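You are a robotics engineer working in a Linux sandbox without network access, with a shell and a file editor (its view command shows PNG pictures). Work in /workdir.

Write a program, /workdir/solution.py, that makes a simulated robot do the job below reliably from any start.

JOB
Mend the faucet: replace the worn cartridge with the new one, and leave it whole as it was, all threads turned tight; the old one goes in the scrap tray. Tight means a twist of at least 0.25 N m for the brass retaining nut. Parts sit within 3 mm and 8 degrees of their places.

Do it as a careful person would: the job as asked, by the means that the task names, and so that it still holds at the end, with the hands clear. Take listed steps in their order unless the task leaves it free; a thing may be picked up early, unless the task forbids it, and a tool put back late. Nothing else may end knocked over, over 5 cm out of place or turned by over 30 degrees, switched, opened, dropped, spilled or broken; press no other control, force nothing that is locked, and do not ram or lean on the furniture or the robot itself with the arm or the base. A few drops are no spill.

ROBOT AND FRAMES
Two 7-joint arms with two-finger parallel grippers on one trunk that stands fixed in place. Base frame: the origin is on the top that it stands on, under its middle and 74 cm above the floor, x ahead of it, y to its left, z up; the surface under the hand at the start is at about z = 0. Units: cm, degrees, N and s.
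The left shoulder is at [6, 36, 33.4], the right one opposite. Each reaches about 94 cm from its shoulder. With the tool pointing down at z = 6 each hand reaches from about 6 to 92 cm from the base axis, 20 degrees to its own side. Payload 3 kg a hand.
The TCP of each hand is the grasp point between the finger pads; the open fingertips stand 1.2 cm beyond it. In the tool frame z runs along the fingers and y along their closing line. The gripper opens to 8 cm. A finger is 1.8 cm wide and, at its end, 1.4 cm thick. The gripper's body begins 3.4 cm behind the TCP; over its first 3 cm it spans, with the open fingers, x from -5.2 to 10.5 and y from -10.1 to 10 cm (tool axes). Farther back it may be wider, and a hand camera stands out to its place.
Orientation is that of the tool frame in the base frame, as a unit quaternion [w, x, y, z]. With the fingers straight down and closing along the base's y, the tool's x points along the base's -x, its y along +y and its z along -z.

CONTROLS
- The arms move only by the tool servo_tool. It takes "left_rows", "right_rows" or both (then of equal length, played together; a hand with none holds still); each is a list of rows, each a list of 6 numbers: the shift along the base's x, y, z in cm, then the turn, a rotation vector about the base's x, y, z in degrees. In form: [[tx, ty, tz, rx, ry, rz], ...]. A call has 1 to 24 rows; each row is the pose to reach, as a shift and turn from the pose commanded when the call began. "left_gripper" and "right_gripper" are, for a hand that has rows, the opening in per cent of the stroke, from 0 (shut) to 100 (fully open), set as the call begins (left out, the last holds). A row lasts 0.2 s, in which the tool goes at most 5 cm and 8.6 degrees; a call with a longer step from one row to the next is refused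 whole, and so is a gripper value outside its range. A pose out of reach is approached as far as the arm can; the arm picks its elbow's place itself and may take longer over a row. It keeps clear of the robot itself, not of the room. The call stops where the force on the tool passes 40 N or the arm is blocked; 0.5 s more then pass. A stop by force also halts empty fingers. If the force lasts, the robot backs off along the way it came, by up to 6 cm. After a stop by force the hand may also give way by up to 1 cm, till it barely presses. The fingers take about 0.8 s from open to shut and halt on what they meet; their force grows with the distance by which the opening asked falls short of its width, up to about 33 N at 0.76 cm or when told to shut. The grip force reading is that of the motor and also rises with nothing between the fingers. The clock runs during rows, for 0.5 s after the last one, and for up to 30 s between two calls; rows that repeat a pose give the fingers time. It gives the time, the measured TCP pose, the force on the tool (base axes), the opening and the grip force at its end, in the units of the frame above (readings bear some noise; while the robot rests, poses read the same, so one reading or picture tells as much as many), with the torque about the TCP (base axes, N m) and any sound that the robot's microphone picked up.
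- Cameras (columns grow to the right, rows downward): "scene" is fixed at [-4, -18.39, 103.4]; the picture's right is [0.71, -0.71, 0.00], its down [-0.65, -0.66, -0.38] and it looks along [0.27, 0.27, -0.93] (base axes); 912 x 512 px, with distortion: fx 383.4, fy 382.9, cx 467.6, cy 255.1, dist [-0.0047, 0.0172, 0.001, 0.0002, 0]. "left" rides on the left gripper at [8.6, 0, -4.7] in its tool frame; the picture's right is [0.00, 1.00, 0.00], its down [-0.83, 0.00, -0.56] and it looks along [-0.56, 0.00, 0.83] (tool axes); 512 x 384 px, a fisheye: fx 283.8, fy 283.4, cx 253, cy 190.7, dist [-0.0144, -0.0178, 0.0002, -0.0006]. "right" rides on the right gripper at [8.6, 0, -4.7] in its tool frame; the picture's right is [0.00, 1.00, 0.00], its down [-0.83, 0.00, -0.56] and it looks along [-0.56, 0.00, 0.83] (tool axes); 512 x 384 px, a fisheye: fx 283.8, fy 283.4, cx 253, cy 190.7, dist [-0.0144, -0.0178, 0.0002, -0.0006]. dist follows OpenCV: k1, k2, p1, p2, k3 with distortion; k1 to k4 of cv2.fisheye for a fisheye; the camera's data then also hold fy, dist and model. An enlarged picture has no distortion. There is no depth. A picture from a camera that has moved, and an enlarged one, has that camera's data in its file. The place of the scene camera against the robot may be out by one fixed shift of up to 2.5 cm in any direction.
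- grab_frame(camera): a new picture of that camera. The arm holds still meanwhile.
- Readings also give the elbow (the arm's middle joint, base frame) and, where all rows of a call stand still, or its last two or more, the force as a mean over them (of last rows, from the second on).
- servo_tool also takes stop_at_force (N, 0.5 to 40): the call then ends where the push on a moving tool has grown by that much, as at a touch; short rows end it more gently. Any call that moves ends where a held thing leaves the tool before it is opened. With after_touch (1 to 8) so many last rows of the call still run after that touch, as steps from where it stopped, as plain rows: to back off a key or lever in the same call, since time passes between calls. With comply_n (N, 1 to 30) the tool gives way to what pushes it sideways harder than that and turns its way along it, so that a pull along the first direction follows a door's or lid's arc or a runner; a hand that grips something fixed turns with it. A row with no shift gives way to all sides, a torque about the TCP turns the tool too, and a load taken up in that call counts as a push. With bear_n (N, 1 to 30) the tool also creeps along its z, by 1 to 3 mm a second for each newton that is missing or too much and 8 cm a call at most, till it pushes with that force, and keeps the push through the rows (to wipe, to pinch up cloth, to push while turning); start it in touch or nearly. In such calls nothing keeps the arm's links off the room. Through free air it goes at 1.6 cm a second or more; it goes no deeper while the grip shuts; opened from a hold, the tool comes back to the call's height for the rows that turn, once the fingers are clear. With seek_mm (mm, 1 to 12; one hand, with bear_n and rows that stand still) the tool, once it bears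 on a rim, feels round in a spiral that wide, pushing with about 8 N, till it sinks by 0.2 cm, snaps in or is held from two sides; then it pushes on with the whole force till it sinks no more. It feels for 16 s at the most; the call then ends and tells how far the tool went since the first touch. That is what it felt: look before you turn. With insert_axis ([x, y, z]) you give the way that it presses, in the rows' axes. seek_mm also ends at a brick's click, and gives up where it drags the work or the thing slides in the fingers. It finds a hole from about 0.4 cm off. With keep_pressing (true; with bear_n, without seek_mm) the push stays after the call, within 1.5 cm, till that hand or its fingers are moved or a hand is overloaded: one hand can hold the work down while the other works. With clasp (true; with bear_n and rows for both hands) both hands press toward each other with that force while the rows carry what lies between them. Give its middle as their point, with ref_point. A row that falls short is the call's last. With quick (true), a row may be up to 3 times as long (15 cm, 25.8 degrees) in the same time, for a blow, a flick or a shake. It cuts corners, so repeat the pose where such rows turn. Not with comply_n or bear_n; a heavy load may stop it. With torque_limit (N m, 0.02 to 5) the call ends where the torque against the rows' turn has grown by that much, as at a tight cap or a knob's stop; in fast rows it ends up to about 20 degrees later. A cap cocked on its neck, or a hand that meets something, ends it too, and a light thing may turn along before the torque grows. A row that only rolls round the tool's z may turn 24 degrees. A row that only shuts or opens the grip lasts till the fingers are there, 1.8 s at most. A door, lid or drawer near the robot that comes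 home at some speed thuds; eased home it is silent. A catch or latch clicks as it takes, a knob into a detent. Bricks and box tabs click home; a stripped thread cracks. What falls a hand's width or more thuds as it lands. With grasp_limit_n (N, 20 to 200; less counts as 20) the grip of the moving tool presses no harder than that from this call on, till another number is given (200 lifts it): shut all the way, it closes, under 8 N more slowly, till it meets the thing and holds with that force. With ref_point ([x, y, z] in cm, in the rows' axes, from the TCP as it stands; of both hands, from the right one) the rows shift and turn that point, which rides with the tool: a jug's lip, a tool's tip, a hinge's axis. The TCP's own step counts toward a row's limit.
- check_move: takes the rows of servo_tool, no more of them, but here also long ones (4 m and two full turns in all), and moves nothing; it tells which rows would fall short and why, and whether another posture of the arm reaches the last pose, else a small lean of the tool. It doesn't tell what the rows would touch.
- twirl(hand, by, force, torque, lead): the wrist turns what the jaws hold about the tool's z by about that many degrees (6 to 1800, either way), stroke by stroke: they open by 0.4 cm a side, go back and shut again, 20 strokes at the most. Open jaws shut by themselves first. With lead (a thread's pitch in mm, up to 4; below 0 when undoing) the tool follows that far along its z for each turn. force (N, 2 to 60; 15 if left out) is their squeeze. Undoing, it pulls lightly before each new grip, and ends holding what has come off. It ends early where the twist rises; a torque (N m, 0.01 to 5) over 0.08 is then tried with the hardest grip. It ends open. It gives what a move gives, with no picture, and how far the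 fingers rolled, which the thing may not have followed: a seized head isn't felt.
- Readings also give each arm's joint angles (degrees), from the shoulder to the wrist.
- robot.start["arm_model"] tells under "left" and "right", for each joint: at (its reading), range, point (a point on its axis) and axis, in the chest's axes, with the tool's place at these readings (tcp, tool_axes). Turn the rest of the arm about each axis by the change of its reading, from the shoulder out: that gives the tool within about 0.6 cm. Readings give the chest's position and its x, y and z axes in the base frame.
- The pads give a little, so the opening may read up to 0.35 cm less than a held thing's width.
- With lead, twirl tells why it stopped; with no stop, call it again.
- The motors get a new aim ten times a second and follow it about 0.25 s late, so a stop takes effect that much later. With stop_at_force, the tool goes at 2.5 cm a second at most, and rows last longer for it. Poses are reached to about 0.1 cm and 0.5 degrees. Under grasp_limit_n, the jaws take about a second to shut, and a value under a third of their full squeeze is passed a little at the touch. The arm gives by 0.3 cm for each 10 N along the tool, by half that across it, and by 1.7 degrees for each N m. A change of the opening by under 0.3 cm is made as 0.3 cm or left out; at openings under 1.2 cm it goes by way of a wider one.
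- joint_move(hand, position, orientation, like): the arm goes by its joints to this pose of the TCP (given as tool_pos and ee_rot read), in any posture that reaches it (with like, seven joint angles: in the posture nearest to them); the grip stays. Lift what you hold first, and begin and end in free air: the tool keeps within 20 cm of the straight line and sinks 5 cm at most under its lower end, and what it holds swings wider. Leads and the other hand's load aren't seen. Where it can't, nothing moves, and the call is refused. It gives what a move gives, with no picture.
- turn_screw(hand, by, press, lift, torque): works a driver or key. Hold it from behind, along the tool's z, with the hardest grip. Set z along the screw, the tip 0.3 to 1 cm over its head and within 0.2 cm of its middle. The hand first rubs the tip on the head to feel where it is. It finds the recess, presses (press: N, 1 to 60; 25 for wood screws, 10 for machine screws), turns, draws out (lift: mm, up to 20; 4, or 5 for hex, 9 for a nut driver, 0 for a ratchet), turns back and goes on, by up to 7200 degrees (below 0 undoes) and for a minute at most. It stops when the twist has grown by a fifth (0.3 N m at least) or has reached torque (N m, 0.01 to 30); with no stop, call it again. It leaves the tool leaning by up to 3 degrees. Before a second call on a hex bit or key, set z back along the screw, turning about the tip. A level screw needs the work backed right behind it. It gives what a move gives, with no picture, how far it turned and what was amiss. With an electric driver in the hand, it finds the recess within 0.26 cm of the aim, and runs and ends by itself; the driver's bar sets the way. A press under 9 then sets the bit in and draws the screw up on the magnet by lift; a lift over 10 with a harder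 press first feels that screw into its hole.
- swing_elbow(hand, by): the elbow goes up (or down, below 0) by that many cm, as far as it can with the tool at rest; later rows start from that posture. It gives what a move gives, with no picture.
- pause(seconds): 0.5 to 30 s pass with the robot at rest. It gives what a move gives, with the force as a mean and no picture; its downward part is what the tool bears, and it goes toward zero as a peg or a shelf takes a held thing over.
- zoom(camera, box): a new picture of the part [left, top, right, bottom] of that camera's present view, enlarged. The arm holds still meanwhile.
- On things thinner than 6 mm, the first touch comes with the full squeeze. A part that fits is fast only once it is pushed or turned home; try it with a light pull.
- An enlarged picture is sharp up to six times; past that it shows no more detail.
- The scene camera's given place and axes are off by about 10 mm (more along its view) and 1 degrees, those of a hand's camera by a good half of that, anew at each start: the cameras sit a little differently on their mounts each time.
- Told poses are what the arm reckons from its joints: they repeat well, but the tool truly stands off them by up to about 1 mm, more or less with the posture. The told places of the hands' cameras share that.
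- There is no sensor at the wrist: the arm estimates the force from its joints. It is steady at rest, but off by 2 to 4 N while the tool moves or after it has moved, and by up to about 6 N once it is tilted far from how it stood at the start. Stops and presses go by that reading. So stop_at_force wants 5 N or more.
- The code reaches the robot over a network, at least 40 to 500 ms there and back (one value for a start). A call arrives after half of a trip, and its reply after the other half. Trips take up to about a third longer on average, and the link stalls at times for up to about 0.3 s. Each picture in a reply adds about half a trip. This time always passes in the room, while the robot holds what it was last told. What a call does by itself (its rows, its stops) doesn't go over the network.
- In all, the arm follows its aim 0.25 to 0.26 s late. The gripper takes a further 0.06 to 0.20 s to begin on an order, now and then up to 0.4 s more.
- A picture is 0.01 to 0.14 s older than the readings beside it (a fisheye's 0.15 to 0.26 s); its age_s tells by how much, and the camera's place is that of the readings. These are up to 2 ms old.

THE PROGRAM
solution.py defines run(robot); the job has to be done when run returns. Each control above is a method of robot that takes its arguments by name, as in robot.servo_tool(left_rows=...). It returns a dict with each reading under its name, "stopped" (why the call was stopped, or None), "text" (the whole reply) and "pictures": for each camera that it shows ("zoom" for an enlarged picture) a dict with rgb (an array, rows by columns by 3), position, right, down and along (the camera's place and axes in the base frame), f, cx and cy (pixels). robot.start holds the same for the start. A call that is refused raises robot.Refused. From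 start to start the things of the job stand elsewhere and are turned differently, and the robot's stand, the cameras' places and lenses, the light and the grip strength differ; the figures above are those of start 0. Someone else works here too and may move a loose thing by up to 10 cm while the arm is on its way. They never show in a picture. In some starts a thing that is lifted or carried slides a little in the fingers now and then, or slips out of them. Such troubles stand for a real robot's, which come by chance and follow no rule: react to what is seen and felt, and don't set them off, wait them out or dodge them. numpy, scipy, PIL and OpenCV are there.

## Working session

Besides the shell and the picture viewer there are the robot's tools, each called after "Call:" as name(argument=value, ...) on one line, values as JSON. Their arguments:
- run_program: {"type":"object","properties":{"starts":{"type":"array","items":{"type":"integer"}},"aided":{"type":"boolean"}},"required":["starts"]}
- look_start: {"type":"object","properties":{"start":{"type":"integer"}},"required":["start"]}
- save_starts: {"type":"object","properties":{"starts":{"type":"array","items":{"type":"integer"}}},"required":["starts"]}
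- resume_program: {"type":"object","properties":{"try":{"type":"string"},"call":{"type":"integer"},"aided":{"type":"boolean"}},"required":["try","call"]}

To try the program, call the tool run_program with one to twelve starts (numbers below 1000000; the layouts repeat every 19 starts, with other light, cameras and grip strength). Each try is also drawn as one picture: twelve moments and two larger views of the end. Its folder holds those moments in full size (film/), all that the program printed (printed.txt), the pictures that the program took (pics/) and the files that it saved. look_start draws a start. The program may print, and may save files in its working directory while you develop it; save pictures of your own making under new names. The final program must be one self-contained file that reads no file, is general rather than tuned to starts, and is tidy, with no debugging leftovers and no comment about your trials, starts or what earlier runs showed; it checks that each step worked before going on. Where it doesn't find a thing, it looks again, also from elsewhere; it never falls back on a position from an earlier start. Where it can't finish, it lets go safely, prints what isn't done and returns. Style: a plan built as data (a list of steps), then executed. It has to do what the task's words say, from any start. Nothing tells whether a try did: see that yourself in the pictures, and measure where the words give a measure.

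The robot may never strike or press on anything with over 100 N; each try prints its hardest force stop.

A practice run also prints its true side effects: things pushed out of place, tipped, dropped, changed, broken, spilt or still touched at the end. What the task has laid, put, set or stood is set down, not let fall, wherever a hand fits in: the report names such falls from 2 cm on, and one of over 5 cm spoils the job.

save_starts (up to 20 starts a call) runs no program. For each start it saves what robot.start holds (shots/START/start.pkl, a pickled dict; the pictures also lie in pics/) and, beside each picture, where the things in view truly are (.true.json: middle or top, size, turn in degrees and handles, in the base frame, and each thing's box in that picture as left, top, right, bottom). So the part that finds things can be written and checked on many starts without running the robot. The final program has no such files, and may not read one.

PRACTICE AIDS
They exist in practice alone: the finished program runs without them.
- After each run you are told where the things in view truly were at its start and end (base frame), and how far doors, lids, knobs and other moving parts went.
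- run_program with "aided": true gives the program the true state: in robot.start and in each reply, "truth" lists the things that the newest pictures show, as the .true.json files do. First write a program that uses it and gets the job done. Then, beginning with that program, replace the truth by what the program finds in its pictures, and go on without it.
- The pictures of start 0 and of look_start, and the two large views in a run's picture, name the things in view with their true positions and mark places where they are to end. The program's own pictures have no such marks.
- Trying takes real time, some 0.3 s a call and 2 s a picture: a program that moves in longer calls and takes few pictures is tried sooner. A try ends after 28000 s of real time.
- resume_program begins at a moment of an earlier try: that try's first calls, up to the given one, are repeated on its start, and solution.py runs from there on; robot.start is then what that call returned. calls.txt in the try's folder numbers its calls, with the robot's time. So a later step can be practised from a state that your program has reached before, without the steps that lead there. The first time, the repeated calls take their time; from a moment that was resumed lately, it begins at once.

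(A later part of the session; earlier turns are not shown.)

```bash
cd /workdir; cat src/f_routes.py src/g_eyes.py
```

```text
# ---------------------------------------------------------------- ways through the room

ROOMY, WIDE, NARROW = 2.4, 1.1, 0.25
TO_LIFT, TO_SET_DOWN = -0.4, 0.5


class Pilot:
    """Leads one arm at a time through the room, while the other one waits, as a rule at its rest."""

    def __init__(self, robot, room):
        self.room = room
        self.arms = [Arm(robot, side) for side in ("right", "left")]
        self.arm, self.trail, self.keep_out = self.arms[0], [], []

    def other(self, arm):
        return self.arms[arm is self.arms[0]]

    def clearance(self, arm, points, *without):
        """How near the points of an arm come to anything; none at all counts as touching."""
        if points is None:
            return 0.0
        solids = self.other(arm).solids + self.keep_out + self.room.solids(*without)
        return min(gap_to(solids, points, 2.5).min(), points[:, 2].min() + 0.13)

    def route(self, arm, start, goal, width, load=None):
        """The stations of a way that keeps clear of everything, or None.

        If need be it leads over the faucet, or back to a station by which the arm has come.
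        """
        way = self.hop(arm, start, goal, width, load)
        middle = Pose(self.room.poses["faucet"].p + vec(4, 0, 28), turn(rz=90 * arm.sign) @ DOWN)
        for station in [middle, *(self.trail if start is self.arm.pose else [])]:
            if way is None:
                second = self.hop(arm, station, goal, width, load)
                first = second and self.hop(arm, start, station, width, load)
                way = first and first + second
        return way

    def hop(self, arm, start, goal, width, load):
        """The stations of a low way up, across and down, or None. A tight start may be left, if it gets no tighter."""
        def gap(*stations):
            frames = arm.passage(stations, 2.0)
            if frames is None or any(arm.is_barred(tool) for _, _, tool in frames if np.linalg.norm(tool.p - start.p) > 6):
                return 0.0
            return self.clearance(arm, np.concatenate([arm.body(links, width, load) for links in frames]))

        least = min(WIDE - 0.3, gap(start, start) - 0.1)
        best, way = WIDE - 0.4, None
        for height in (0, *np.arange(min(start.p[2], goal.p[2]) + 3, HIGH, 4), HIGH):
            up, over = (pose.moved((height - pose.p[2]) * UP) if height > pose.p[2] + 0.5 else pose for pose in (start, goal))
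            across = gap(up, over)
            if across > best + 0.1 and gap(over, goal) > WIDE - 0.3 and gap(start, up) > least:
                best, way = across, [pose for pose in dict.fromkeys([up, over, goal]) if pose is not start]
            if best > ROOMY - 0.1:
                break
        return way

    def shaft(self, arm, pose, width, name, grasp, leeway):
        """The pose in free air from which the hand goes straight in to that one, or None if there is no room.

        On one of the two ways the fingers are open, and on the other they bring the part, which needs the leeway.
        """
        shape = KINDS[name].shape
        around = [Solid(shape, pose * grasp)]
        threaded = np.linalg.norm((pose * grasp).p[:2] - self.room.poses["faucet"].p[:2]) < 2.5
        across = unit(np.cross(UP, pose.R[:, 1]))
        slants = [-pose.R[:, 2]] * int(pose.R[2, 2] > -0.97) + [unit(UP + across), unit(UP - across)]
        for out in [UP] + slants * (not threaded):
            for rise in np.arange(0, 24, 1.0):
                here = pose.moved(rise * out)
                hand = arm.body_at(here, width)
                gap = self.clearance(arm, hand, name)
                if gap < NARROW or arm.is_barred(here):
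                    break
                free = gap_to(around, hand).min()
                carried = gap_to(self.room.solids(name), (here * grasp)(shape.skin), 2.5).min()
                if free < 0.15 or (rise and carried < leeway and not threaded):
                    break
                if rise >= 4 and min(gap, carried, free) > WIDE:
                    return here
        return None

    def use(self, arm):
        if arm is not self.arm:
            self.withdraw()
            self.arm, self.trail = arm, []

    def change_hands(self):
        """Go on with the other arm, while this one waits where it is."""
        self.arm.wait_at(self.arm.pose)
        self.arm, self.trail = self.other(self.arm), []

    def withdraw(self):
        arm = self.arm
        if np.linalg.norm(arm.pose.p - arm.rest.p) > 1 and not self.travel(arm.rest):
            self.rise()
            if not self.travel(arm.rest):
                raise Setback(f"the {arm.side} arm finds no way back")
        arm.wait_at(arm.rest)

    def rise(self):
        """Go straight up, as far as it gets no tighter, to where the joints have room to swing."""
        arm = self.arm
        body = arm.body(arm.links(arm.angles), arm.width, arm.cargo())
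        least = min(WIDE, self.clearance(arm, body)) - 0.1
        lifts = np.arange(2, HIGH - 8 - arm.pose.p[2], 2)[:, None] * UP
        lifts = list(takewhile(lambda lift: self.clearance(arm, body + lift) > least, lifts))
        if lifts:
            arm.move([arm.pose.moved(lifts[-1])], touch=15)

    def travel(self, goal):
        """Go to the goal if there is a way that the arm can follow; tell whether it went."""
        arm = self.arm
        if abs(arm.angles[2]) > 40:
            self.rise()
        way = self.route(arm, arm.pose, goal, arm.width, arm.cargo())
        if way is None or not arm.reaches(way):
            return False
        self.trail = [arm.pose, *way[:-1]][::-1]
        for station in way:
            arm.sweep(station)
        return True

    def viewpoint(self, arm, point, distance, slant, yaw):
        """The upright tool pose whose camera sees the point from that distance and slant, on the side set by yaw."""
        R = turn(rz=yaw) @ DOWN
        eye = point + distance * turn(rz=yaw) @ turn(ry=-slant) @ UP
        return Pose(eye - R @ arm.lens.p, R)

    def face(self, point, distance, slant, name=None, unlike=()):
        """Bring a camera to see the point, from another side than the poses in unlike; tell whether one got there."""
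        choices = []
        for arm, further, yaw in product(self.arms, (0, 8, 16), range(0, 360, 30)):
            pose = self.viewpoint(arm, point, distance + further, slant, yaw)
            alike = sum(np.linalg.norm(turn_of(pose.R @ other.R.T)) < 80 for other in unlike)
            choices.append((arm.strain(pose) + arm.swing(pose) / 120 + further / 3 + 3 * (arm is not self.arm) + 6 * alike, arm, pose))
        targets = point + grid(1.5, 1.5)
        targets = targets[gap_to(self.room.solids(name), targets) > 0.1]
        for cost, arm, pose in sorted(choices, key=lambda choice: choice[0]):
            if cost == np.inf or self.clearance(arm, arm.body_at(pose, arm.width)) < WIDE:
                continue
            if not len(targets) or in_sight(targets, (pose * arm.lens).p, self.room.solids(name)).mean() > 0.75:
                self.use(arm)
                if self.travel(pose):
                    return True
        return False


# ---------------------------------------------------------------- finding and measuring

STANDING = (1.0, 1.0, 0.05, 0.5, 0.5, 10)
LEVEL = (1.0, 1.0, 0.01, 0.03, 0.03, 10)
LYING = (1.0, 1.0, 0.01, 2, 2, 10)
ANYHOW = (1.0, 1.0, 0.3, 6, 6, 10)
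PERCHED = (0.3, 0.3, 0.5, 12, 12, 12)
IN_FINGERS = (0.4, 0.08, 0.4, 1.5, 6, 3)
SQUARE_IN_FINGERS = (0.4, 0.08, 0.4, 0.05, 0.05, 3)
FIXED = (0.1, 0.1, 0.03, 0.3, 0.3, 1.5)
SURE, SURE_WITHOUT_COLOUR = 0.55, 0.66

# The tool's yaw, its height over the lever's dots, and its shift along its own x and y.
CALIBRATION = ((90, 9, -4, 4), (90, 9, 2, -4), (90, 3.5, 0, 0), (150, 4, 0, 0), (210, 4, 0, 0), (190, 18, -3, 0),
               (90, 18, 0, 0), (-10, 18, -3, 0), (-30, 4, 0, 0), (30, 4, 0, 0))


def find_dots(view, near):
    """The pixels of the lever's red dot and of its blue one, or None."""
    blobs = []
    for colour in (vec(*RED) * 0.6, BLUE):
        blobs.append([])
        contours = cv2.findContours(view.tinted(colour).astype(np.uint8), cv2.RETR_LIST, cv2.CHAIN_APPROX_NONE)[0]
        for contour in contours:
            rim = view.cast(contour[:, 0], DOTS_HEIGHT)[:, :2].astype(np.float32)
            moments = cv2.moments(rim)
            if 0.5 < moments["m00"] / DOT_AREA < 1.7 and cv2.minEnclosingCircle(rim)[1] < 0.4:
                blobs[-1].append(vec(moments["m10"] / moments["m00"], moments["m01"] / moments["m00"], DOTS_HEIGHT))
    pairs = [np.array(pair) for pair in product(*blobs) if abs(np.linalg.norm(pair[0] - pair[1]) - DOTS_APART) < 0.2]
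    return view.project(min(pairs, key=lambda pair: np.linalg.norm(pair.mean(axis=0) - near))) if pairs else None


class Eyes:
    """Finds things with the hand cameras and enters them into the room."""

    def __init__(self, pilot):
        self.pilot, self.room = pilot, pilot.room

    def judge(self, views, name, guesses, doubt, reach, axes=None):
        """The best fit from any of the guesses; where the thing may be elsewhere, its colour has to agree too."""
        shape, others = KINDS[name].shape, self.room.solids(name)
        colour = None if doubt is FIXED else KINDS[name].colour
        best, most = Match(None, 0.0), 0.0
        for guess in guesses:
            pose, support = fit(views, Solid(shape, guess), doubt, others, reach, axes)
            tint = colour_share(views, Solid(shape, pose), colour, others) if colour else 1.0
            if views[0].veil is not None:
                support *= min(1.0, max(exposure(view, Solid(shape, pose), others) for view in views) / 0.6)
            if tint > 0.25 and support * (1 + tint) > most:
                best, most = Match(pose, support), support * (1 + tint)
        return best

    def spot(self, views, name, centre, span, step, ways=None):
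        """The best match for a thing that lies on the bench within the span of the centre."""
        kind, others = KINDS[name], self.room.solids(name)
        places = centre * [1, 1, 0] + grid(span, step)
        places[:, 2] = self.room.ground(places) * bool(kind.grips)
        likely = np.zeros(len(places), bool)
        for view in views:
            pixels = view.project(places + middle_of(kind.shape) * bool(kind.grips))
            signs = view.tinted(kind.colour) if kind.colour else np.linalg.norm(view.grain(2.0), axis=-1) > 0.5
            size = 1 + int(np.ptp(kind.shape.skin[:, 1]) * view.scale(centre))
            likely |= view.shows(pixels) & (sample(cv2.blur(signs * 1.0, (size, size)), pixels[None])[0] > 0.1)
        places = places[likely & (gap_to(others, places + 1.5 * UP) > 0.4)]
        cells = np.c_[(places - centre)[:, :2] / (24 * step), places[:, 2]].round()
        tiles = [places[(cells == cell).all(axis=1)] for cell in np.unique(cells, axis=0)]
        if kind.grips:
            views, others = [view.veiled(self.room.things(name)) for view in views], []
        matches = []
        for way in ways or kind.ways:
            bundles = [(rest.moved(tile.mean(axis=0)), tile - tile.mean(axis=0))
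                       for tile, rest in product(tiles, rests(kind, way, step))]
            guesses = search(views, kind.shape, bundles, step, others)
            matches.append(self.judge(views, name, guesses, ANYHOW if kind.grips else STANDING, 2 * step))
        return max(matches, key=lambda match: match.support)

    def spot_on_faucet(self, views, name):
        """The best match for a part that sits on the faucet: home, perched, cocked or lying across its mouth."""
        kind, seat, others = KINDS[name], self.room.seat(name), self.room.solids(name)
        if not kind.colour:
            views = [view.veiled(self.room.things(name)) for view in views]
        core, room_above = core_of(kind.shape), 15.5 - kind.seat
        guesses = []
        for attitudes, span, step in (([rest.R for rest in rests(kind, UPRIGHT, 0.3)], 0.4, 0.2), (cocked(kind), 1.2, 0.3)):
            shifts = np.concatenate([grid(span, step) + (z - room_above / 2) * UP for z in np.arange(0, room_above, step)])
            bundles = [(Pose(seat(core + room_above / 2 * UP), R) * Pose(-core), shifts) for R in attitudes]
            guesses += search(views, kind.shape, bundles, step, others, keep=6)
        return self.judge(views, name, guesses, PERCHED, 0.6)

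    def views_of(self, point, radius, name, slants=(12, 35)):
        """Enlarged pictures of the point from different sides."""
        views, stations = [], []
        for slant in slants:
            if self.pilot.face(point, 20, slant, name, stations):
                stations.append(self.pilot.arm.pose)
                views.append(self.pilot.arm.look(point, radius))
        return views

    def inspect(self, name, point):
        """Look closely for the part at that point; enter it and tell whether it is there."""
        kind = KINDS[name]
        views = self.views_of(point, np.linalg.norm(kind.shape.skin - middle_of(kind.shape), axis=1).max() + 2.5, name)
        if not views:
            return False
        match = self.spot_on_faucet(views, name) if point[2] > 8 else self.spot(views, name, point, 2.0, 0.2)
        if match.support < (SURE if kind.colour else SURE_WITHOUT_COLOUR):
            return False
        pose = match.pose
        if point[2] < 8:
            centre, axis = pose(middle_of(kind.shape)), pose.R[:, 2]
            plumb = np.sign(axis[2]) * UP if abs(axis[2]) > 0.7 else unit(axis * [1, 1, 0])
            flat = Pose(centre, turn(*tilt_between(axis, plumb)) @ pose.R) * Pose(-middle_of(kind.shape))
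            level = self.judge(views, name, [self.room.grounded(name, flat)], LEVEL if plumb[2] else LYING, 0.3)
            if level.support > max(SURE, match.support - 0.2):
                pose = self.room.grounded(name, level.pose)
        if kind.shape is CARTRIDGE and pose.lean < 30:
            def tab_rating(guess):
                hiding = [Solid(CARTRIDGE, guess), *self.room.solids(name)]
                return sum(rate([view], Solid(Shape(TAB), guess), np.zeros((1, 3)), 0.03, hiding)[0] for view in views)
            pose = max((pose * Pose(R=turn(rz=quarter)) for quarter in range(0, 360, 90)), key=tab_rating)
        self.room.poses[name] = pose
        return True

    def locate(self, name, last_seen):
        """Find a part anew. Till then, the hands keep off the top of the faucet, where it may have landed."""
        self.room.poses.pop(name, None)
        faucet, shape = self.room.poses["faucet"], KINDS[name].shape
        above = np.linalg.norm((last_seen - faucet.p)[:2]) < 8 and last_seen[2] > 8
        if above:
            self.pilot.rise()
            self.pilot.keep_out = [Solid(Shape(tube(8, 17.5, np.ptp(shape.skin, axis=0).max()), pitch=9), faucet)]
        if not (above and self.inspect(name, faucet((KINDS[name].seat + 2) * UP)) or self.comb(name, last_seen)):
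            raise Setback(f"the {name} is nowhere to be seen")
        self.pilot.keep_out = []

    def comb(self, name, last_seen):
        """Look over the bench where a part was seen last, then farther and farther off, and again from new sides."""
        aims = [aim for aim in vec(27, -8, 0) + grid(44, 22) if 0 < aim[0] < 66 and -66 < aim[1] < 50]
        aims = [last_seen * [1, 1, 0]] * 3 + sorted(aims, key=lambda aim: np.linalg.norm(aim - last_seen)) * 2
        stations = {}
        for aim in aims:
            before = stations.setdefault(tuple(aim), [])
            if self.pilot.face(aim + 2 * UP, 32, 25, name, before):
                before.append(self.pilot.arm.pose)
                match = self.spot([self.pilot.arm.look(aim, 16)], name, aim, 15, 0.35)
                likely = match.support > (0.7 * SURE if KINDS[name].colour else SURE)
                if likely and self.inspect(name, match.pose(middle_of(KINDS[name].shape))):
                    return True
        return False

    def find_tray(self):
        """See whether the tray still stands where it did, and follow it if not."""
        pose = self.room.poses["tray"]
        if self.pilot.face(pose(2 * UP), 26, 25, "tray"):
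            views = [self.pilot.arm.look()]
            match = self.spot(views, "tray", pose.p, 1.5, 0.3)
            if match.support < SURE:
                match = self.spot(views, "tray", pose.p, 14, 0.5)
            if match.support > SURE:
                self.room.poses["tray"] = match.pose

    def check(self, name):
        """Measure a part at rest anew from where the hand stands; tell whether it is still about there."""
        kind, pose = KINDS[name], self.room.poses[name]
        view = self.pilot.arm.look(self.room.middle(name), 5.0)
        guesses = search([view], kind.shape, [(pose, grid(1.2, 0.12))], 0.12, self.room.solids(name) + view.fingers)
        match = self.judge([view], name, [pose, *guesses], LEVEL if pose.lean < 2 else LYING, 0.3)
        if match.support > SURE:
            self.room.poses[name] = match.pose
        return match.support > SURE

    def measure_load(self, guide=None):
        """Measure how the held part sits in the fingers, and the guide below it, if one is named."""
        arm = self.pilot.arm
        shape, pose = arm.load()
        view = arm.look(pose(middle_of(shape) * 0.5), 5.5)
        hiding = view.fingers.pop()
        shifts = grid(1.0, 0.1)[:, [0, 2, 1]] @ arm.pose.R.T
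        bundles = [(arm.pose * Pose(R=turn(ry=pitch)) * arm.grasp * Pose(R=turn(rz=spin)), shifts)
                   for pitch, spin in product(range(-24, 25, 8), range(-12, 13, 2) if shape is LEVER else [0])]
        guesses = [hiding.pose] + search([view], shape, bundles, 0.1, view.fingers, keep=6 if shape is LEVER else 2)
        match = self.judge([view], arm.held, guesses, IN_FINGERS, 0.3, arm.pose.R)
        if match.support < 0.8 * SURE:
            raise Setback(f"the {arm.held} can't be made out in the fingers")
        if shape is not CARTRIDGE and (pose.inverse() * match.pose).lean < 3:
            square = self.judge([view], arm.held, [Pose(match.pose.p, pose.R)], SQUARE_IN_FINGERS, 0.2, arm.pose.R)
            match = square if square.support > match.support - 0.1 else match
        arm.grasp = arm.pose.inverse() * match.pose
        if guide:
            view.fingers.append(arm.load())
            match = self.judge([view], guide, [self.room.poses[guide]], FIXED, 0.25)
            return match.pose if match.support > SURE else None
        return None

    def calibrate(self):
        """Find the true place of the working arm's camera from many views of the two dots on the lever."""
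        arm, near, sightings = self.pilot.arm, self.room.poses["faucet"].p + DOTS_HEIGHT * UP, []
        for yaw, height, x, y in CALIBRATION:
            R = turn(rz=arm.sign * yaw) @ DOWN
            pose = Pose(near + height * UP + R @ vec(x, y, 0), R)
            if arm.strain(pose) < np.inf and self.pilot.travel(pose):
                view = arm.look(near, 3.0)
                dots = find_dots(view, near)
                if dots is not None:
                    sightings.append((view, dots))
        if len(sightings) < 5:
            raise Setback(f"the {arm.side} camera doesn't see the dots of the lever")

        def misses(values):
            dots = values[6:].reshape(2, 3)
            errors = [0.02 * values[:3], 0.01 * values[3:6], [dots[:, 2].mean() - DOTS_HEIGHT]]
            for view, pixels in sightings:
                view.pose = view.told * Pose(values[:3], turn(*values[3:6]))
                errors.append((view.project(dots) - pixels).ravel() / view.scale(near))
            return np.concatenate(errors)

        first = np.r_[np.zeros(6), sightings[0][0].cast(sightings[0][1], DOTS_HEIGHT).ravel()]
        result = least_squares(misses, first, loss="soft_l1", f_scale=0.05)
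        if np.median(abs(result.fun)) > 0.05:
            raise Setback(f"the views of the {arm.side} camera don't agree")
        arm.mount = Pose(result.x[:3], turn(*result.x[3:6]))
        return [View(view.picture, arm.mount, arm.grey, view.fingers) for view, _ in sightings]
```

```bash
cd /workdir; cat src/h_grasps.py debug.py
```

```text
# ---------------------------------------------------------------- choosing how to move a part

# Pick and place are tool poses; over_pick and over_place lie in free air before them.
Transfer = namedtuple("Transfer", "arm grip pick over_pick place over_place")
PITCHES = (0, 15, -15, 30, -30, 40, -40, -50, -56)


def opening(grip):
    return min(8.0, grip.width + 1.6) if grip.width else 0.0


def backed_off(tool):
    return tool * Pose(-9 * UP)


def grasps(name, pose, pitches):
    """The tool poses that hold the part where it lies, each with its cost and its grip."""
    kind, axis = KINDS[name], pose.R[:, 2]
    lying = abs(axis[2]) < 0.85
    down = -UP if lying else -axis * np.sign(axis[2])
    for grip in kind.grips:
        if grip is ENDS:
            lines = [axis, -axis]
        elif grip.flats or not lying:
            lines = [pose.R @ turn(rz=angle)[:, 1] for angle in grip.flats or range(0, 360, 15)]
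        else:
            lines = [side * unit(np.cross(UP, axis)) for side in (-1, 1)]
        centre = pose(vec(grip.x, 0, grip.z if axis[2] > 0.85 else grip.middle))
        floor = max(0, pose(kind.shape.skin)[:, 2].min()) + grip.shoulder * (axis[2] > 0.85)
        for (order, line), pitch in product(enumerate(lines), pitches):
            if abs(line @ down) < 0.15:
                across = unit(np.cross(line, down))
                R = np.c_[across, line, np.cross(across, line)] @ turn(ry=pitch)
                lowest = floor + 0.2 + 1.2 * abs(R[2, 2]) + 0.9 * abs(R[2, 0]) + (grip.width / 2 + 2) * abs(R[2, 1])
                cost = abs(pitch) / 8 + grip.cost + {HUB: 0.5 * order, STEM: 5 * lying}.get(grip, 0)
                yield cost, grip, Pose(centre + max(0, lowest - centre[2]) * UP, R)


def second_holds(name, grasp, width):
    """The grips, with tool poses in the part's frame, by which a second hand can take a held part from its top."""
    kind = KINDS[name]
    first = [Solid(shape, grasp.inverse()) for shape in (fingers(round(width, 1)), HAND)]
    for grip in [NECK] if kind.shape is CARTRIDGE else kind.grips[:1]:
        hand = np.r_[fingers(round(opening(grip), 1)).skin, fingers(grip.width).skin, HAND.skin]
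        for angle in grip.flats or range(0, 360, 15):
            hold = Pose(grip.z * UP, turn(rz=angle) @ DOWN)
            if gap_to(first, hold(hand)).min() > 0.5:
                yield grip, hold


class Planner:
    """Chooses the arm, the grasp and the place with which a part can be taken to one of several goals."""

    def __init__(self, pilot):
        self.pilot, self.room = pilot, pilot.room
        self.tried = []

    def repeats(self, name, pick):
        """How often about that grasp has been chosen for the part before."""
        offsets = (pick.inverse() * earlier for part, earlier in self.tried if part == name)
        return sum(np.linalg.norm(off.p) < 1 and np.linalg.norm(turn_of(off.R)) < 25 for off in offsets)

    def transfer(self, name, goals, twist=0, to_pass=False):
        """The easiest transfer; goals gives, for an arm and its tool pose on the part, part poses with their costs.

        With a twist (1 to tighten, -1 to undo), the wrist is to have room for the strokes; with to_pass, the
        fingers are to leave room for those of the other hand.
        """
        pilot, pose, choices, shafts = self.pilot, self.room.poses[name], [], {}

        def shaft(arm, place, width, grasp):
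            key = (arm, width, *place.p.round(), *(place.R * 8).round().ravel())
            if key not in shafts or shafts[key]:
                shafts[key] = pilot.shaft(arm, place, width, name, grasp, TO_SET_DOWN)
            return shafts[key]

        straight = self.room.on_faucet(name) and KINDS[name].shape is not CARTRIDGE
        for arm, (cost, grip, pick) in product(pilot.arms, grasps(name, pose, (0,) if straight else PITCHES)):
            cost += arm.strain(pick) + 2 * (arm is not pilot.arm) + arm.swing(pick) / 200 + 3 * self.repeats(name, pick)
            if cost < np.inf:
                cost += min((cost for cost, _ in islice(goals(arm, pick), 24)), default=np.inf)
                cost += abs(twist * (arm.joints(pick)[6] - MIDDLE[6] + 75 * twist * arm.sign)) / 30
                choices.append((cost, arm, grip, pick))
        for cost, arm, grip, pick in sorted(choices, key=lambda choice: choice[0]):
            grasp, width = pick.inverse() * pose, opening(grip)
            over_pick = cost < np.inf and pilot.shaft(arm, pick, width, name, grasp, TO_LIFT)
            if not over_pick or to_pass and not any(second_holds(name, grasp, grip.width)):
                continue
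            places = (goal * grasp.inverse() for _, goal in goals(arm, pick))
            ends = ((place, shaft(arm, place, width, grasp)) for place in islice(places, 900))
            there = None
            for place, over_place in islice((pair for pair in ends if pair[1]), 6):
                if there is None:
                    pilot.use(arm)
                    there = pilot.route(arm, arm.pose, over_pick, width)
                    if there is None or not arm.reaches(there + [pick]):
                        break
                rest = self.room.poses.pop(name)
                on = pilot.route(arm, over_pick, over_place, grip.width, Solid(KINDS[name].shape, grasp))
                self.room.poses[name] = rest
                if on is not None and arm.reaches(there + [pick] + on + [place]):
                    self.tried.append((name, pick))
                    return Transfer(arm, grip, pick, over_pick, place, over_place)
        return None

    def into_faucet(self, name):
        """The part in its seat; a round one goes back turned as it was, if that can be done."""
        kind, seat = KINDS[name], self.room.seat(name)

        def goals(arm, pick):
            grasp = pick.inverse() * self.room.poses[name]
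            square = -grasp.R[2, 2] > (0.8 if kind.shape is CARTRIDGE else 0.99) and abs(grasp.inverse().p[0]) < 2
            if square and self.room.poses[name].lean < 40:
                turns = [0] if kind.repeat == 360 else range(0, 360, 30)
                poses = [(3.0 * (angle and not kind.repeat), seat * Pose(R=turn(rz=angle))) for angle in turns]
                yield from self.ranked(arm, grasp, poses)
        return goals

    def ranked(self, arm, grasp, goals):
        rated = [(cost + arm.strain(goal * grasp.inverse()), goal) for cost, goal in goals]
        return sorted((pair for pair in rated if pair[0] < np.inf), key=lambda pair: pair[0])

    def elbow_room(self, spots, *without):
        return np.min([gap_to(self.room.solids(*without), spots * [1, 1, 0] + z * UP, 14) for z in (1, 6, 9)], axis=0)

    def free_spots(self):
        """Free places on the bench; those with open room all round them come first, and then the near ones."""
        spots = vec(30, -5, 0) + grid(35, 2.5)
        spots = spots[(spots[:, 0] > 8) & (spots[:, 0] < 55) & (self.elbow_room(spots) > 6.5)]
        costs = np.linalg.norm(spots - self.room.poses["faucet"].p, axis=1) / 10 - self.elbow_room(spots, *STACK)
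        return spots[np.argsort(costs)]

    def onto(self, name, spots, lean=0):
        """The part set down at one of the spots with that lean: upright, on its side (90) or upside down (180)."""
        shape, pose = KINDS[name].shape, self.room.poses[name]
        axis = pose.R[:, 2]
        tip = tilt_between(axis, unit(axis * [1, 1, 0]) if lean == 90 else UP * np.cos(np.radians(lean)))
        slacks = [(0,), (0, 6, 12), ()][round(abs(pose.lean - lean) / 90)]
        laid = [resting(shape, turn(*(tip - slack * unit(tip))) @ pose.R) for slack in slacks]

        def goals(arm, pick):
            grasp = pick.inverse() * pose
            fitting = [rest for rest in laid if (rest * grasp.inverse())(HAND.skin)[:, 2].min() + spots[0, 2] > 0.5]
            for rest, (rank, spot) in product(fitting[:1], enumerate(spots)):
                turned = [(abs(angle) / 120 + rank / 20, Pose(spot, turn(rz=angle)) * rest)
                          for angle in range(-180, 180, 45)]
                yield from (pair for pair in self.ranked(arm, grasp, turned) if pair[0] < rank / 20 + 2.5)
        return goals

    def meetings(self):
        """Poses for the hand that holds a part, each with a grip and a hold by which the other hand can take it."""
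        pilot, giver, choices = self.pilot, self.pilot.arm, []
        taker = pilot.other(giver)
        holds = list(second_holds(giver.held, giver.grasp, giver.gripped))
        for (grip, hold), x, y, yaw, roll in product(holds, (30, 40), (-10, 0, 10), (-40, 0, 40), range(0, 360, 45)):
            pick = Pose((x, y, HIGH), turn(rz=yaw) @ turn(rx=90 * taker.sign) @ turn(rz=roll) @ DOWN)
            place = pick * hold.inverse() * giver.grasp.inverse()
            cost = taker.strain(pick) + abs(yaw) / 40 + abs(y) / 20
            if cost < np.inf:
                choices.append((cost + giver.strain(place), place, grip, hold, pick))
        for cost, place, grip, hold, pick in sorted(choices, key=lambda choice: choice[0]):
            hands = [taker.body_at(pose, opening(grip)) for pose in (pick, backed_off(pick))]
            if cost < np.inf and pilot.clearance(giver, giver.body_at(backed_off(place), 8)) > WIDE:
                giver.wait_at(place)
                gaps = [pilot.clearance(taker, hand) for hand in hands]
                giver.wait_at(giver.rest)
                if gaps[0] > NARROW and gaps[1] > WIDE:
                    yield place, grip, hold

    def strokes(self, name):
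        """Where shut fingertips may come down, how low, and shifts that then tip the part over or bring it out."""
        kind, pose = KINDS[name], self.room.poses[name]
        skin, core = pose(kind.shape.skin), pose(core_of(kind.shape))
        if kind.shape is not CARTRIDGE and abs(pose.lean - 90) < 30:
            axis = unit(pose.R[:, 2] * [1, 1, 0])
            return [([core + 3.6 * side], core[2] + 0.4, [-5 * side]) for side in (axis, -axis)]
        shifts = np.array([length * turn(rz=angle)[:, 0] for length in (0, 5, 9) for angle in range(0, 360, 30)])
        ends = self.room.middle(name) + shifts
        merits = self.elbow_room(ends, name) - np.maximum(16 - ends[:, 0], 0) - np.maximum(ends[:, 0] - 50, 0)
        raised, shares = skin[skin[:, 2] > skin[:, 2].min() + 0.3], np.linspace(0.3, 1, 5)[:, None, None]
        shifts = [shifts[k] for k in np.argsort(-merits) if merits[k] > merits[0] + 1
                  and gap_to(self.room.solids(name), raised + shares * shifts[k]).min() > 0]
        spots = [pose(core_of(kind.shape) + [x, 0, 0]) for x in {grip.x for grip in kind.grips}]
        return [(spots + [core + 1.3 * unit(shift) for shift in shifts[:2]], skin[:, 2].min() + 0.4, shifts)]

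    def touch(self, name, spot, lowest, R):
        """The tool pose, turned by R, at which shut fingertips that come down at the spot meet the part."""
        tips = fingers(0).skin @ R.T
        end = tips[tips[:, 2] < tips[:, 2].min() + 0.05].mean(axis=0)
        places = spot * [1, 1, 0] - end + np.arange(lowest + 8, lowest, -0.1)[:, None] * UP
        clear = gap_to([self.room.solid(name)], places[:, None] + tips, 0.5).min(axis=1) > 0.2
        return Pose(places[np.cumprod(clear).sum() - 1], R)

    def nudge(self, name):
        """The easiest stroke of the fingertips that tips or drags the part, as a transfer without a grip."""
        pilot, pose = self.pilot, self.room.poses[name]
        for spots, lowest, shifts in self.strokes(name):
            choices = []
            for spot, yaw, pitch in product(spots, range(0, 360, 30), PITCHES):
                start = self.touch(name, spot, lowest, turn(rz=yaw) @ DOWN @ turn(ry=pitch))
                choices += [(abs(pitch) / 20 + arm.strain(start) + 3 * self.repeats(name, start), arm, start)
                            for arm in pilot.arms if pilot.clearance(arm, arm.body_at(start, 0), name) > NARROW]
            choices = ((arm, start, pilot.shaft(arm, start, 0, name, start.inverse() * pose, -np.inf))
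                       for _, arm, start in sorted(choices, key=lambda choice: choice[0]))
            for shift, (arm, start, over) in product(shifts, islice((entry for entry in choices if entry[2]), 12)):
                way = [start.moved(share * shift) for share in (0, 0.3, 0.6, 1)]
                if all(pilot.clearance(arm, arm.body_at(at, 0), name) > NARROW for at in way):
                    pilot.use(arm)
                    there = pilot.route(arm, arm.pose, over, 0)
                    if there and arm.reaches(there + way):
                        self.tried.append((name, start))
                        return Transfer(arm, FINGERTIPS, start, over, way[-1], over)
        return None


# ======== development only
import time as _time, pickle as _pickle, os as _os
np.set_printoptions(precision=2, suppress=True, linewidth=170)
_T0 = _time.time(); _N = [0]; _TRUTH = {}; _CALLS = [0]
_NAMES = {"lever": "faucet lever", "dome": "trim dome", "nut": "brass retaining nut", "ring": "pressure ring",
          "new cartridge": "cartridge", "tray": "scrap tray"}
def _p(pose): return f"{pose.p} y{pose.yaw:.1f} l{pose.lean:.1f}" if pose is not None else "None"
def _t(pose): return f"{pose.p} y{Pose(R=turn(*-tilt_between(-UP, pose.R[:, 2])) @ pose.R @ DOWN).yaw:.0f} l{180 - pose.lean:.0f}"
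def _log(*a): _print(f"[{_CALLS[0]} {_time.time() - _T0:.0f}s]", *a, file=open("log.txt", "a"), flush=True)
_print = print
def print(*a): _log("!!", *a); _print(*a)
def _draw(view, solid, others, im, col):
    P, _ = outline(solid, view, max(.1, 5 / view.scale(solid.pose.p)), [*others, *view.fingers])
    for u in view.project(P):
        if view.frames(u, 0): cv2.circle(im, (int(u[0] * 8), int(u[1] * 8)), 6, col, -1, cv2.LINE_AA, 3)
_judge = Eyes.judge
def _judge2(self, views, name, guesses, doubt, reach, axes=None):
    m = _judge(self, views, name, guesses, doubt, reach, axes); _N[0] += 1
    t = _TRUTH.get(_NAMES.get(name, name)); extra = ""
    if t and m.pose is not None and "centre" in t:
        sh = KINDS[name].shape; extra = f"err {m.pose((sh.low + sh.high) / 2) - t['centre']} yaw {wrap(m.pose.yaw - t['yaw'] - 90):.0f}"
    _log(f"  j{_N[0]:03d} {name}: {_p(m.pose)} sup {m.support:.2f}", extra)
    ims = []
    for v in views[:4]:
        im = v.rgb[:, :, ::-1].copy()
        pose = m.pose or (guesses[0] if guesses else None)
        if pose: _draw(v, Solid(KINDS[name].shape, pose), self.room.solids(name), im, (0, 255, 255) if m.pose else (0, 0, 255))
        cv2.putText(im, f"{_N[0]} {name} {m.support:.2f}", (4, 20), 0, .7, (0, 255, 0), 2)
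        ims.append(cv2.copyMakeBorder(im, 0, 512 - im.shape[0], 0, 512 - im.shape[1], 0))
    if ims: cv2.imwrite(f"j{_N[0]:03d}.jpg", np.hstack(ims))
    pp = lambda p: None if p is None else (p.p, p.R)
    _pickle.dump(dict(name=name, pose=pp(m.pose), support=m.support, doubt=doubt, reach=reach, axes=axes, truth=t, guesses=[pp(g) for g in guesses],
        room={k: pp(p) for k, p in self.room.poses.items()}, width=self.pilot.arm.width, tool=pp(self.pilot.arm.pose), held=self.pilot.arm.held,
        grasp=pp(self.pilot.arm.grasp), views=[({**v.picture, "rgb": cv2.imencode(".jpg", v.rgb, [1, 96])[1]}, pp(v.told.inverse() * v.pose), v.grey, [pp(f.pose) for f in v.fingers]) for v in views]), open(f"j{_N[0]:03d}.pkl", "wb"))
    return m
Eyes.judge = _judge2
_transfer = Planner.transfer
def _transfer2(self, name, goals, *a, **k):
    c = _CALLS[0]; t = _transfer(self, name, goals, *a, **k)
    _log(f" plan {name} ({_CALLS[0] - c} calls):", t and f"{t.arm.side} w{t.grip.width} pick {_t(t.pick)} -> {_t(t.place)}")
    return t
Planner.transfer = _transfer2
_cal = Eyes.calibrate
def _cal2(self):
    r = _cal(self); a = self.pilot.arm; _log(" mount", a.mount.p, turn_of(a.mount.R), "views", len(r), "lens", a.lens.p, "grey", a.grey); return r
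Eyes.calibrate = _cal2
_carry = carry_out
def carry_out(job, step):
    _log("STEP", PLAN_ALL.index(step), step.text); pp = lambda p: (p.p.tolist(), p.R.tolist())
    if _STATE and not job.room.poses:
        job.room.poses = {k: Pose(*v) for k, v in _STATE["room"].items()}; job.pilot.arm = job.pilot.arms[_STATE["arm"]]; job.pilot.arms[1].choose_rest(_STATE.get("rest", 38))
        for a, (m, l, g) in zip(job.pilot.arms, _STATE["arms"]): a.mount = Pose(*m); a.lens = Pose(*l); a.lenses = [a.lens] * 20; a.grey = vec(*g)
    _pickle.dump(dict(calls=_CALLS[0], rest=float(job.pilot.arms[1].rest.p[1]), room={k: pp(v) for k, v in job.room.poses.items()}, arm=job.pilot.arms.index(job.arm), head=list(map(float, job.robot.start["pictures"]["scene"]["position"])),
        arms=[(pp(a.mount), pp(a.lens), list(map(float, a.grey))) for a in job.pilot.arms]), open(f"state{PLAN_ALL.index(step)}.pkl", "wb"))
    return _carry(job, step)
PLAN_ALL = list(PLAN); _STATE = None
class _Robot:
    def __init__(s, r): s._r = r; s.start = r.start; s.Refused = r.Refused
    def __getattr__(s, k):
        def call(**a):
            try: r = getattr(s._r, k)(**a); _CALLS[0] += 1
            except s.Refused as e: _CALLS[0] += 1; _log("    REFUSED", k, np.round(a.get("position", 0), 1), str(e)[:100]); raise
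            for t in r.get("truth") or []: _TRUTH[t["name"]] = t
            h = a.get("hand") or ("left" if "left_rows" in a else "right")
            if k not in ("check_move", "zoom", "grab_frame", "pause"):
                w, x, y, z = r[h + "_ee_rot"]; P = Pose(r[h + "_tool_pos"], Rotation.from_quat([x, y, z, w]).as_matrix())
                open("trace.txt", "a").write(f"{_CALLS[0]} t{r['time_s']:.0f} {k[:5]} {h} {_t(P)} w{r[h + '_width']} J{r[h + '_joint angles']} E{r[h + '_elbow']} F{r[h + '_ft_force']} T{r[h + '_wrist_torque']}\n")
            if k == "check_move":
                if "every row" not in r["text"]: _log("    check:", r["text"][:170].replace("\n", " | "))
            elif k not in ("zoom", "grab_frame") and (r.get("stopped") or r.get("heard") or k not in ("servo_tool", "joint_move", "pause") or "bear_n" in a or a.get(h + "_gripper") == 0 or "out of reach" in r["text"]):
                more = [l for l in r["text"].split("\n") if l and not l.startswith(("left_", "right_", "chest", "time", "head", "stopped", "heard", "truth", "left joints", "right joints"))]
                _log(f"   {k} {h} p={r[h + '_tool_pos']} F={r[h + '_ft_force']} Tz={r[h + '_wrist_torque'][2]} w={r[h + '_width']}", (r.get("stopped") or "")[:110], r.get("heard") or "", str(more)[:260] if more else "")
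            return r
        return call
_run = run
def run(robot):
    for t in robot.start.get("truth") or []: _TRUTH[t["name"]] = t
    r = _Robot(robot)
    if _STATE:
        r.start = dict(robot.start); pics = {"scene": {"position": _STATE["head"]}}
        for h in ("left", "right"): reply = r.grab_frame(camera=h); pics[h] = reply["pictures"][h]
        r.start = {**robot.pause(seconds=0.5), "pictures": pics}; _CALLS[0] += 1; _CALLS[0] += _STATE["calls"]
    _run(r); _log("end")
```

```bash
cd /workdir; cat src/i_job.py
```

```text
# ---------------------------------------------------------------- the job

class Job:
    """The steps of the repair. Each one can be begun anew after a setback."""

    def __init__(self, robot):
        self.robot = robot
        self.room = Room()
        self.pilot = Pilot(robot, self.room)
        self.eyes, self.planner = Eyes(self.pilot), Planner(self.pilot)
        self.overview, self.lost = [], {}

    @property
    def arm(self):
        return self.pilot.arm

    def make_way(self, _):
        for arm in self.pilot.arms:
            arm.move([arm.pose.moved(max(0, HIGH - arm.pose.p[2]) * UP)])
            arm.sweep(arm.rest)

    def survey(self, _):
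        """Look over the bench from high up until the faucet, the tray and the leaflet are found."""
        arm = self.arm
        for place in ((28, -3), (34, 14), (38, -16)):
            for yaw in (0, 90, 180):
                arm.sweep(Pose((*place, HIGH), turn(rz=yaw) @ DOWN))
                self.overview.append(arm.look())
            arm.grey = np.median([view.chroma() + view.grey for view in self.overview], axis=(0, 1, 2))
            self.overview = [View(view.picture, arm.mount, arm.grey, view.fingers) for view in self.overview]
            for name, step in (("faucet", 0.7), ("tray", 0.7), ("leaflet", 1.5)):
                if name not in self.room.poses and (name == "faucet" or "faucet" in self.room.poses):
                    centre, span = (vec(50, 0, 0), 24) if name == "leaflet" else (vec(28, 0, 0), 36)
                    match = self.eyes.spot(self.overview[-3:], name, centre, span, step)
                    if match.support > 0.5 * SURE:
                        self.room.poses[name] = match.pose
            if {"faucet", "tray", "leaflet"} <= set(self.room.poses):
                break
        if not {"faucet", "tray"} <= set(self.room.poses):
            raise Setback("the faucet or the tray is nowhere to be seen")
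        self.assemble()
        left = self.pilot.arms[1]
        left.choose_rest(max(38, self.room.poses["faucet"].p[1] + 38))
        left.sweep(left.rest)

    def assemble(self):
        self.room.poses["barrel"] = self.room.poses["faucet"]
        self.room.poses.update({name: self.room.seat(name) for name in STACK})

    def calibrate(self, side):
        self.pilot.use(next(arm for arm in self.pilot.arms if arm.side == side))
        arm = self.arm
        if not self.pilot.face(self.room.poses["faucet"].p + DOTS_HEIGHT * UP, 20, 30) or arm is not self.arm:
            raise Setback(f"the {side} camera doesn't get to the faucet")
        view = arm.look()
        arm.grey = np.median(view.chroma() + view.grey, axis=(0, 1))
        views = self.eyes.calibrate()
        if side == "right":
            self.overview = [View(view.picture, arm.mount, arm.grey, view.fingers) for view in self.overview]
            for name, step in (("faucet", 0.3), ("tray", 0.3), ("leaflet", 0.9)):
                if name in self.room.poses:
                    match = self.eyes.spot(self.overview, name, self.room.poses[name].p, 6 * step, step)
                    self.room.poses[name] = match.pose or self.room.poses[name]
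            self.assemble()
            match = self.eyes.judge(views, "dome", [self.room.poses["dome"]], STANDING, 0.4)
            if match.support < SURE:
                raise Setback("the dome can't be made out")
            self.room.poses["faucet"] = Pose(match.pose.p * [1, 1, 0], turn(rz=self.room.poses["faucet"].yaw))
            self.assemble()
            self.room.poses["lever"] *= Pose(R=turn(ry=-4))

    def find(self, name):
        match = self.eyes.spot(self.overview, name, vec(24, -5, 0), 30, 0.4, [UPRIGHT])
        if match.pose is None or not self.eyes.inspect(name, match.pose(middle_of(KINDS[name].shape))):
            self.eyes.locate(name, self.room.poses["faucet"].p)

    def recover(self):
        """Get back to empty fingers in free air, with every part's place known."""
        arm = self.arm
        if arm.held and not arm.holds():
            self.lost[arm.held] = arm.load().pose.p
            arm.held = None
        if arm.exit:
            if not arm.held:
                arm.open(max(arm.width, min(8.0, arm.gripped + 1.6)))
            self.leave()
        for arm in self.pilot.arms:
            if arm.held:
                self.pilot.use(arm)
                self.put_away()
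        for name in list(self.lost):
            self.eyes.locate(name, self.lost[name])
            del self.lost[name]

    def leave(self):
        """Draw the hand out to free air as it is turned; there, roll the wrist back if it is near its stop."""
        arm = self.arm
        arm.move([Pose(arm.exit.p, arm.pose.R)], 1.0)
        arm.exit = None
        if arm.joints(arm.pose) is None or arm.joints(arm.pose.moved(4 * UP)) is None:
            roll = np.clip(MIDDLE[6] - arm.angles[6], -60, 60)
            arm.move([arm.pose * Pose(R=turn(rz=roll * arm.sign))])

    def put_away(self):
        """Set the part in the fingers down at a free spot, upright if that can be done."""
        arm, name, spots = self.arm, self.arm.held, self.planner.free_spots()
        plumb = Pose(arm.pose.p, DOWN)
        self.room.poses[name] = plumb * arm.grasp
        choices = [self.planner.onto(name, spots, lean)(arm, plumb) for lean in (0, 180, 90)]
        del self.room.poses[name]
        for _, goal in (pair for goals in choices for pair in islice(goals, 300)):
            place = goal * arm.grasp.inverse()
            over = self.pilot.shaft(arm, place, arm.gripped + 1.6, name, arm.grasp, TO_SET_DOWN)
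            if over and self.pilot.travel(over):
                return self.set_down(goal)
        raise Setback(f"there is no place for the {name}")

    def reach_for(self, name, transfer):
        """Bring the open fingers round the part, after a last look at it."""
        arm, room, planned = transfer.arm, self.room, self.room.poses[name]
        arm.gripped = transfer.grip.width
        arm.open(opening(transfer.grip))
        if not self.pilot.travel(transfer.over_pick):
            raise Setback(f"there is no way to the {name}")
        self.lost[name] = room.middle(name)
        if not self.eyes.check(name):
            raise Setback(f"the {name} isn't where it was")
        pick = room.poses[name] * planned.inverse() * transfer.pick
        arm.exit = pick.moved(transfer.over_pick.p - transfer.pick.p)
        arm.move([arm.exit])
        if arm.move([pick], 0.5, touch=8):
            raise Setback(f"the hand met something on its way to the {name}")

    def close_on(self, name, grip):
        arm = self.arm
        arm.open(0)
        if abs(arm.width - grip.width) > 0.45:
            raise Setback(f"the fingers didn't close on the {name}")
        arm.held, arm.gripped, arm.grasp = name, arm.width, arm.pose.inverse() * self.room.poses.pop(name)

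    def pick(self, name, transfer):
        """Take the part and bring it over its new place; return the pose that it is to have there."""
        arm, room, grip = transfer.arm, self.room, transfer.grip
        goal = transfer.place * transfer.pick.inverse() * room.poses[name]
        self.reach_for(name, transfer)
        pick = arm.pose
        if name == "nut" and room.on_faucet(name):
            self.unscrew()
            room.poses[name] = arm.pose * pick.inverse() * room.poses[name]
        self.close_on(name, grip)
        del self.lost[name]
        arm.move([arm.pose.moved(0.8 * unit(arm.exit.p - arm.pose.p))], 0.2)
        self.leave()
        if not self.pilot.travel(transfer.over_place):
            raise Setback(f"there is no way on with the {name}")
        return goal

    def unscrew(self):
        """Turn the nut until a light pull lifts it off its thread."""
        arm, loose = self.arm, self.room.poses["nut"].p[2] > KINDS["nut"].seat + 0.3
        for _ in range(5):
            if loose:
                arm.open(0)
                if not arm.move([arm.pose.moved(UP)], 0.15, touch=12):
                    return
            loose = arm.order(self.robot.twirl, hand=arm.side, by=-720, force=60, lead=-THREAD_PITCH_MM)["stopped"]
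        raise Setback("the nut doesn't come off its thread")

    def hand_over(self, _):
        """Pass the held part to the other hand, which takes it from its top and then stands it on the bench."""
        pilot, giver, name = self.pilot, self.arm, self.arm.held
        self.eyes.measure_load()
        meeting = next((meeting for meeting in islice(self.planner.meetings(), 8) if pilot.travel(meeting[0])), None)
        if meeting is None:
            raise Setback(f"the hands find no place to pass the {name}")
        self.eyes.measure_load()
        self.room.poses[name] = giver.load().pose
        pilot.change_hands()
        taker, grip, pick = self.arm, meeting[1], self.room.poses[name] * meeting[2]
        taker.gripped = grip.width
        taker.open(opening(grip))
        if not pilot.travel(backed_off(pick)):
            raise Setback(f"the {taker.side} hand doesn't get to the {name}")
        taker.exit = taker.pose
        if taker.move([pick], 0.5, touch=10):
            raise Setback(f"the hand met something on its way to the {name}")
        self.close_on(name, grip)
        taker.exit, giver.exit, giver.held = None, backed_off(giver.pose), None
        pilot.change_hands()
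        self.recover()

    def release(self):
        arm = self.arm
        name, self.room.poses[arm.held], arm.held = arm.held, arm.load().pose, None
        self.lost[name] = self.room.middle(name)
        arm.open(arm.gripped + 1.6)
        self.leave()

    def set_down(self, goal):
        """Lower the held part to the goal until it touches, and let go."""
        arm, name = self.arm, self.arm.held
        self.eyes.measure_load()
        place = goal * arm.grasp.inverse()
        place = place.moved(max(0, 0.05 - place(fingers(round(arm.width, 1)).skin)[:, 2].min()) * UP)
        arm.exit = arm.pose
        met = arm.move([place.moved(0.8 * UP)], 0.5, touch=8) or arm.move([place.moved(-0.6 * UP)], 0.12, touch=6)
        if not met or abs(arm.pose.p[2] - place.p[2]) > 0.45:
            raise Setback(f"the {name} doesn't come to stand where it should")
        self.release()
        if goal.lean < 2:
            self.room.poses[name] = Pose(self.room.poses[name].p * [1, 1, 0] + goal.p * UP, turn(rz=self.room.poses[name].yaw))
            if self.eyes.check(name):
                del self.lost[name]
        self.recover()

    def lower(self, pose):
        """Lower the held part, placed and turned like that pose, into the faucet until it touches."""
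        below = pose.moved((KINDS[self.arm.held].seat - 0.4 - pose.p[2]) * UP)
        self.arm.move([below * self.arm.grasp.inverse()], 0.12, touch=6)

    def is_down(self):
        """Whether the held part is as deep as it sinks by itself. If it seems not, it may have slid in the fingers."""
        arm = self.arm
        height = KINDS[arm.held].seat + {"nut": 0.9, "dome": 0.4}.get(arm.held, 0.2)
        if arm.load().pose.p[2] > height:
            self.eyes.measure_load()
        return arm.load().pose.p[2] <= height

    def seat(self, goal):
        """Line the held part up with the faucet, lower it home and let go."""
        arm, name = self.arm, self.arm.held
        kind, arm.exit = KINDS[name], arm.pose
        for height in (arm.load().pose.p[2] - 0.3, kind.mouth + 0.9, kind.mouth + 0.4):
            guide = self.eyes.measure_load(kind.guide)
            if guide is not None:
                goal = Pose(guide.p * [1, 1, 0] + kind.seat * UP, turn(rz=guide.yaw) if kind.guide == "barrel" and kind.repeat == 360 else goal.R)
            above = goal.moved((min(height, arm.load().pose.p[2]) - kind.seat) * UP)
            if arm.move([above * arm.grasp.inverse()], 0.4, touch=8):
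                raise Setback(f"the {name} met something over the faucet")
        self.lower(goal)
        if not self.is_down():
            arm.press(10, seek=3)
        for twist in (5, -5, 10, -10) if kind.repeat == 360 else ():
            if not self.is_down():
                turned = Pose(arm.load().pose.p + 0.7 * UP, turn(rz=twist) @ goal.R)
                arm.move([arm.pose.moved(0.7 * UP), turned * arm.grasp.inverse()], 0.3)
                self.lower(turned)
        if not self.is_down():
            raise Setback(f"the {name} doesn't go home")
        if name == "dome":
            arm.press(28)
        self.release()
        if self.eyes.check(name):
            del self.lost[name]
        self.recover()

    def move_to(self, name, goals, finish):
        """Carry the part to one of the goals and finish there; tell whether any hand could."""
        twist = -1 if name == "nut" and self.room.on_faucet(name) else 0
        transfer = self.planner.transfer(name, goals, twist, to_pass=finish == self.hand_over)
        if transfer:
            finish(self.pick(name, transfer))
        return bool(transfer)

    def shift(self, name):
        """Stand the part at a free spot, if need be by way of the other hand; failing that, lay it there as it lies."""
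        spots, lean = self.planner.free_spots(), 90 * round(self.room.poses[name].lean / 90)
        ways = [(0, self.set_down)] + [(lean, self.hand_over), (lean, self.set_down)] * bool(lean)
        moved = any(self.move_to(name, self.planner.onto(name, spots, end), finish) for end, finish in ways)
        if lean or not moved:
            self.lost[name] = self.room.middle(name)
        if not moved:
            self.nudge(name)
        self.recover()

    def nudge(self, name):
        """With the fingertips, tip over or drag out a part that can't be gripped as it lies."""
        stroke = not self.room.on_faucet(name) and self.planner.nudge(name)
        if not stroke:
            raise Setback(f"no hand can move the {name}")
        self.reach_for(name, stroke)
        arm, start = self.arm, self.arm.pose
        arm.move([start.moved(-0.5 * UP)], 0.12, touch=7)
        arm.move([arm.pose.moved(stroke.place.p - stroke.pick.p)], 0.3, touch=25)
        arm.move([arm.pose.moved(UP), start.moved(UP)], 1.0)

    def take_off(self, name):
        if self.room.on_faucet(name):
            self.shift(name)

    def scrap(self, name):
        for _ in range(4):
            self.eyes.find_tray()
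            if self.room.in_tray(name):
                return
            spots = self.room.poses["tray"](grid(1.5, 1.5)[[4, 1, 3, 5, 7]] + 0.4 * UP)
            lean = 0 if self.room.poses[name].lean < 45 else 90
            if not self.move_to(name, self.planner.onto(name, spots, lean), self.set_down):
                self.shift(name)
        raise Setback(f"the {name} isn't in the tray")

    def seated(self, name):
        offset = self.room.seat(name).inverse() * self.room.poses[name]
        return (np.hypot(*offset.p[:2]) < 0.3 and offset.p[2] < (1.0 if name == "nut" else 0.25) and offset.lean < 7
                and (KINDS[name].repeat != 360 or abs(offset.yaw) < 7))

    def install(self, name):
        for _ in range(5):
            if self.seated(name):
                return
            if not self.move_to(name, self.planner.into_faucet(name), self.seat):
                self.shift(name)
        raise Setback(f"the {name} isn't in its seat")

    def tighten(self, name):
        self.install(name)
        transfer = self.planner.transfer(name, lambda arm, pick: [(0, self.room.poses[name])], 1)
        if not transfer:
            raise Setback(f"no hand gets to the {name}")
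        self.reach_for(name, transfer)
        arm = self.arm
        for _ in range(4):
            reply = arm.order(self.robot.twirl, hand=arm.side, by=720, force=60, torque=0.45, lead=THREAD_PITCH_MM)
            if reply["stopped"]:
                break
        self.recover()
        if "rose to the torque" not in (reply["stopped"] or ""):
            raise Setback(f"the {name} didn't come tight: {reply['stopped']}")
        if self.room.poses[name].p[2] > KINDS[name].seat + 0.25:
            raise Setback(f"the {name} is tight, but not down")

    def finish(self, _):
        self.pilot.withdraw()


Step = namedtuple("Step", "text action thing")
PLAN = [
    Step("make way", Job.make_way, None),
    Step("survey the bench", Job.survey, None),
    Step("calibrate the right camera", Job.calibrate, "right"),
    Step("calibrate the left camera", Job.calibrate, "left"),
    Step("find the new cartridge", Job.find, "new cartridge"),
    Step("take off the lever", Job.take_off, "lever"),
    Step("take off the dome", Job.take_off, "dome"),
    Step("unscrew the nut", Job.take_off, "nut"),
    Step("take off the ring", Job.take_off, "ring"),
    Step("put the worn cartridge in the tray", Job.scrap, "worn cartridge"),
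    Step("put in the new cartridge", Job.install, "new cartridge"),
    Step("put on the ring", Job.install, "ring"),
    Step("put on the nut", Job.install, "nut"),
    Step("tighten the nut", Job.tighten, "nut"),
    Step("snap on the dome", Job.install, "dome"),
    Step("put on the lever", Job.install, "lever"),
    Step("take the hands away", Job.finish, None),
]
TRIES = 5


def carry_out(job, step):
    for _ in range(TRIES):
        try:
            job.recover()
            step.action(job, step.thing)
            return True
        except Setback as setback:
            print(f"{step.text}: {setback}")
    return False


def run(robot):
    job = Job(robot)
    for number, step in enumerate(PLAN):
        if not carry_out(job, step):
            job.lost.clear()
            carry_out(job, PLAN[-1])
            print("Not done:", "; ".join(left.text for left in PLAN[number:]))
            return
    print("The faucet is mended.")
```

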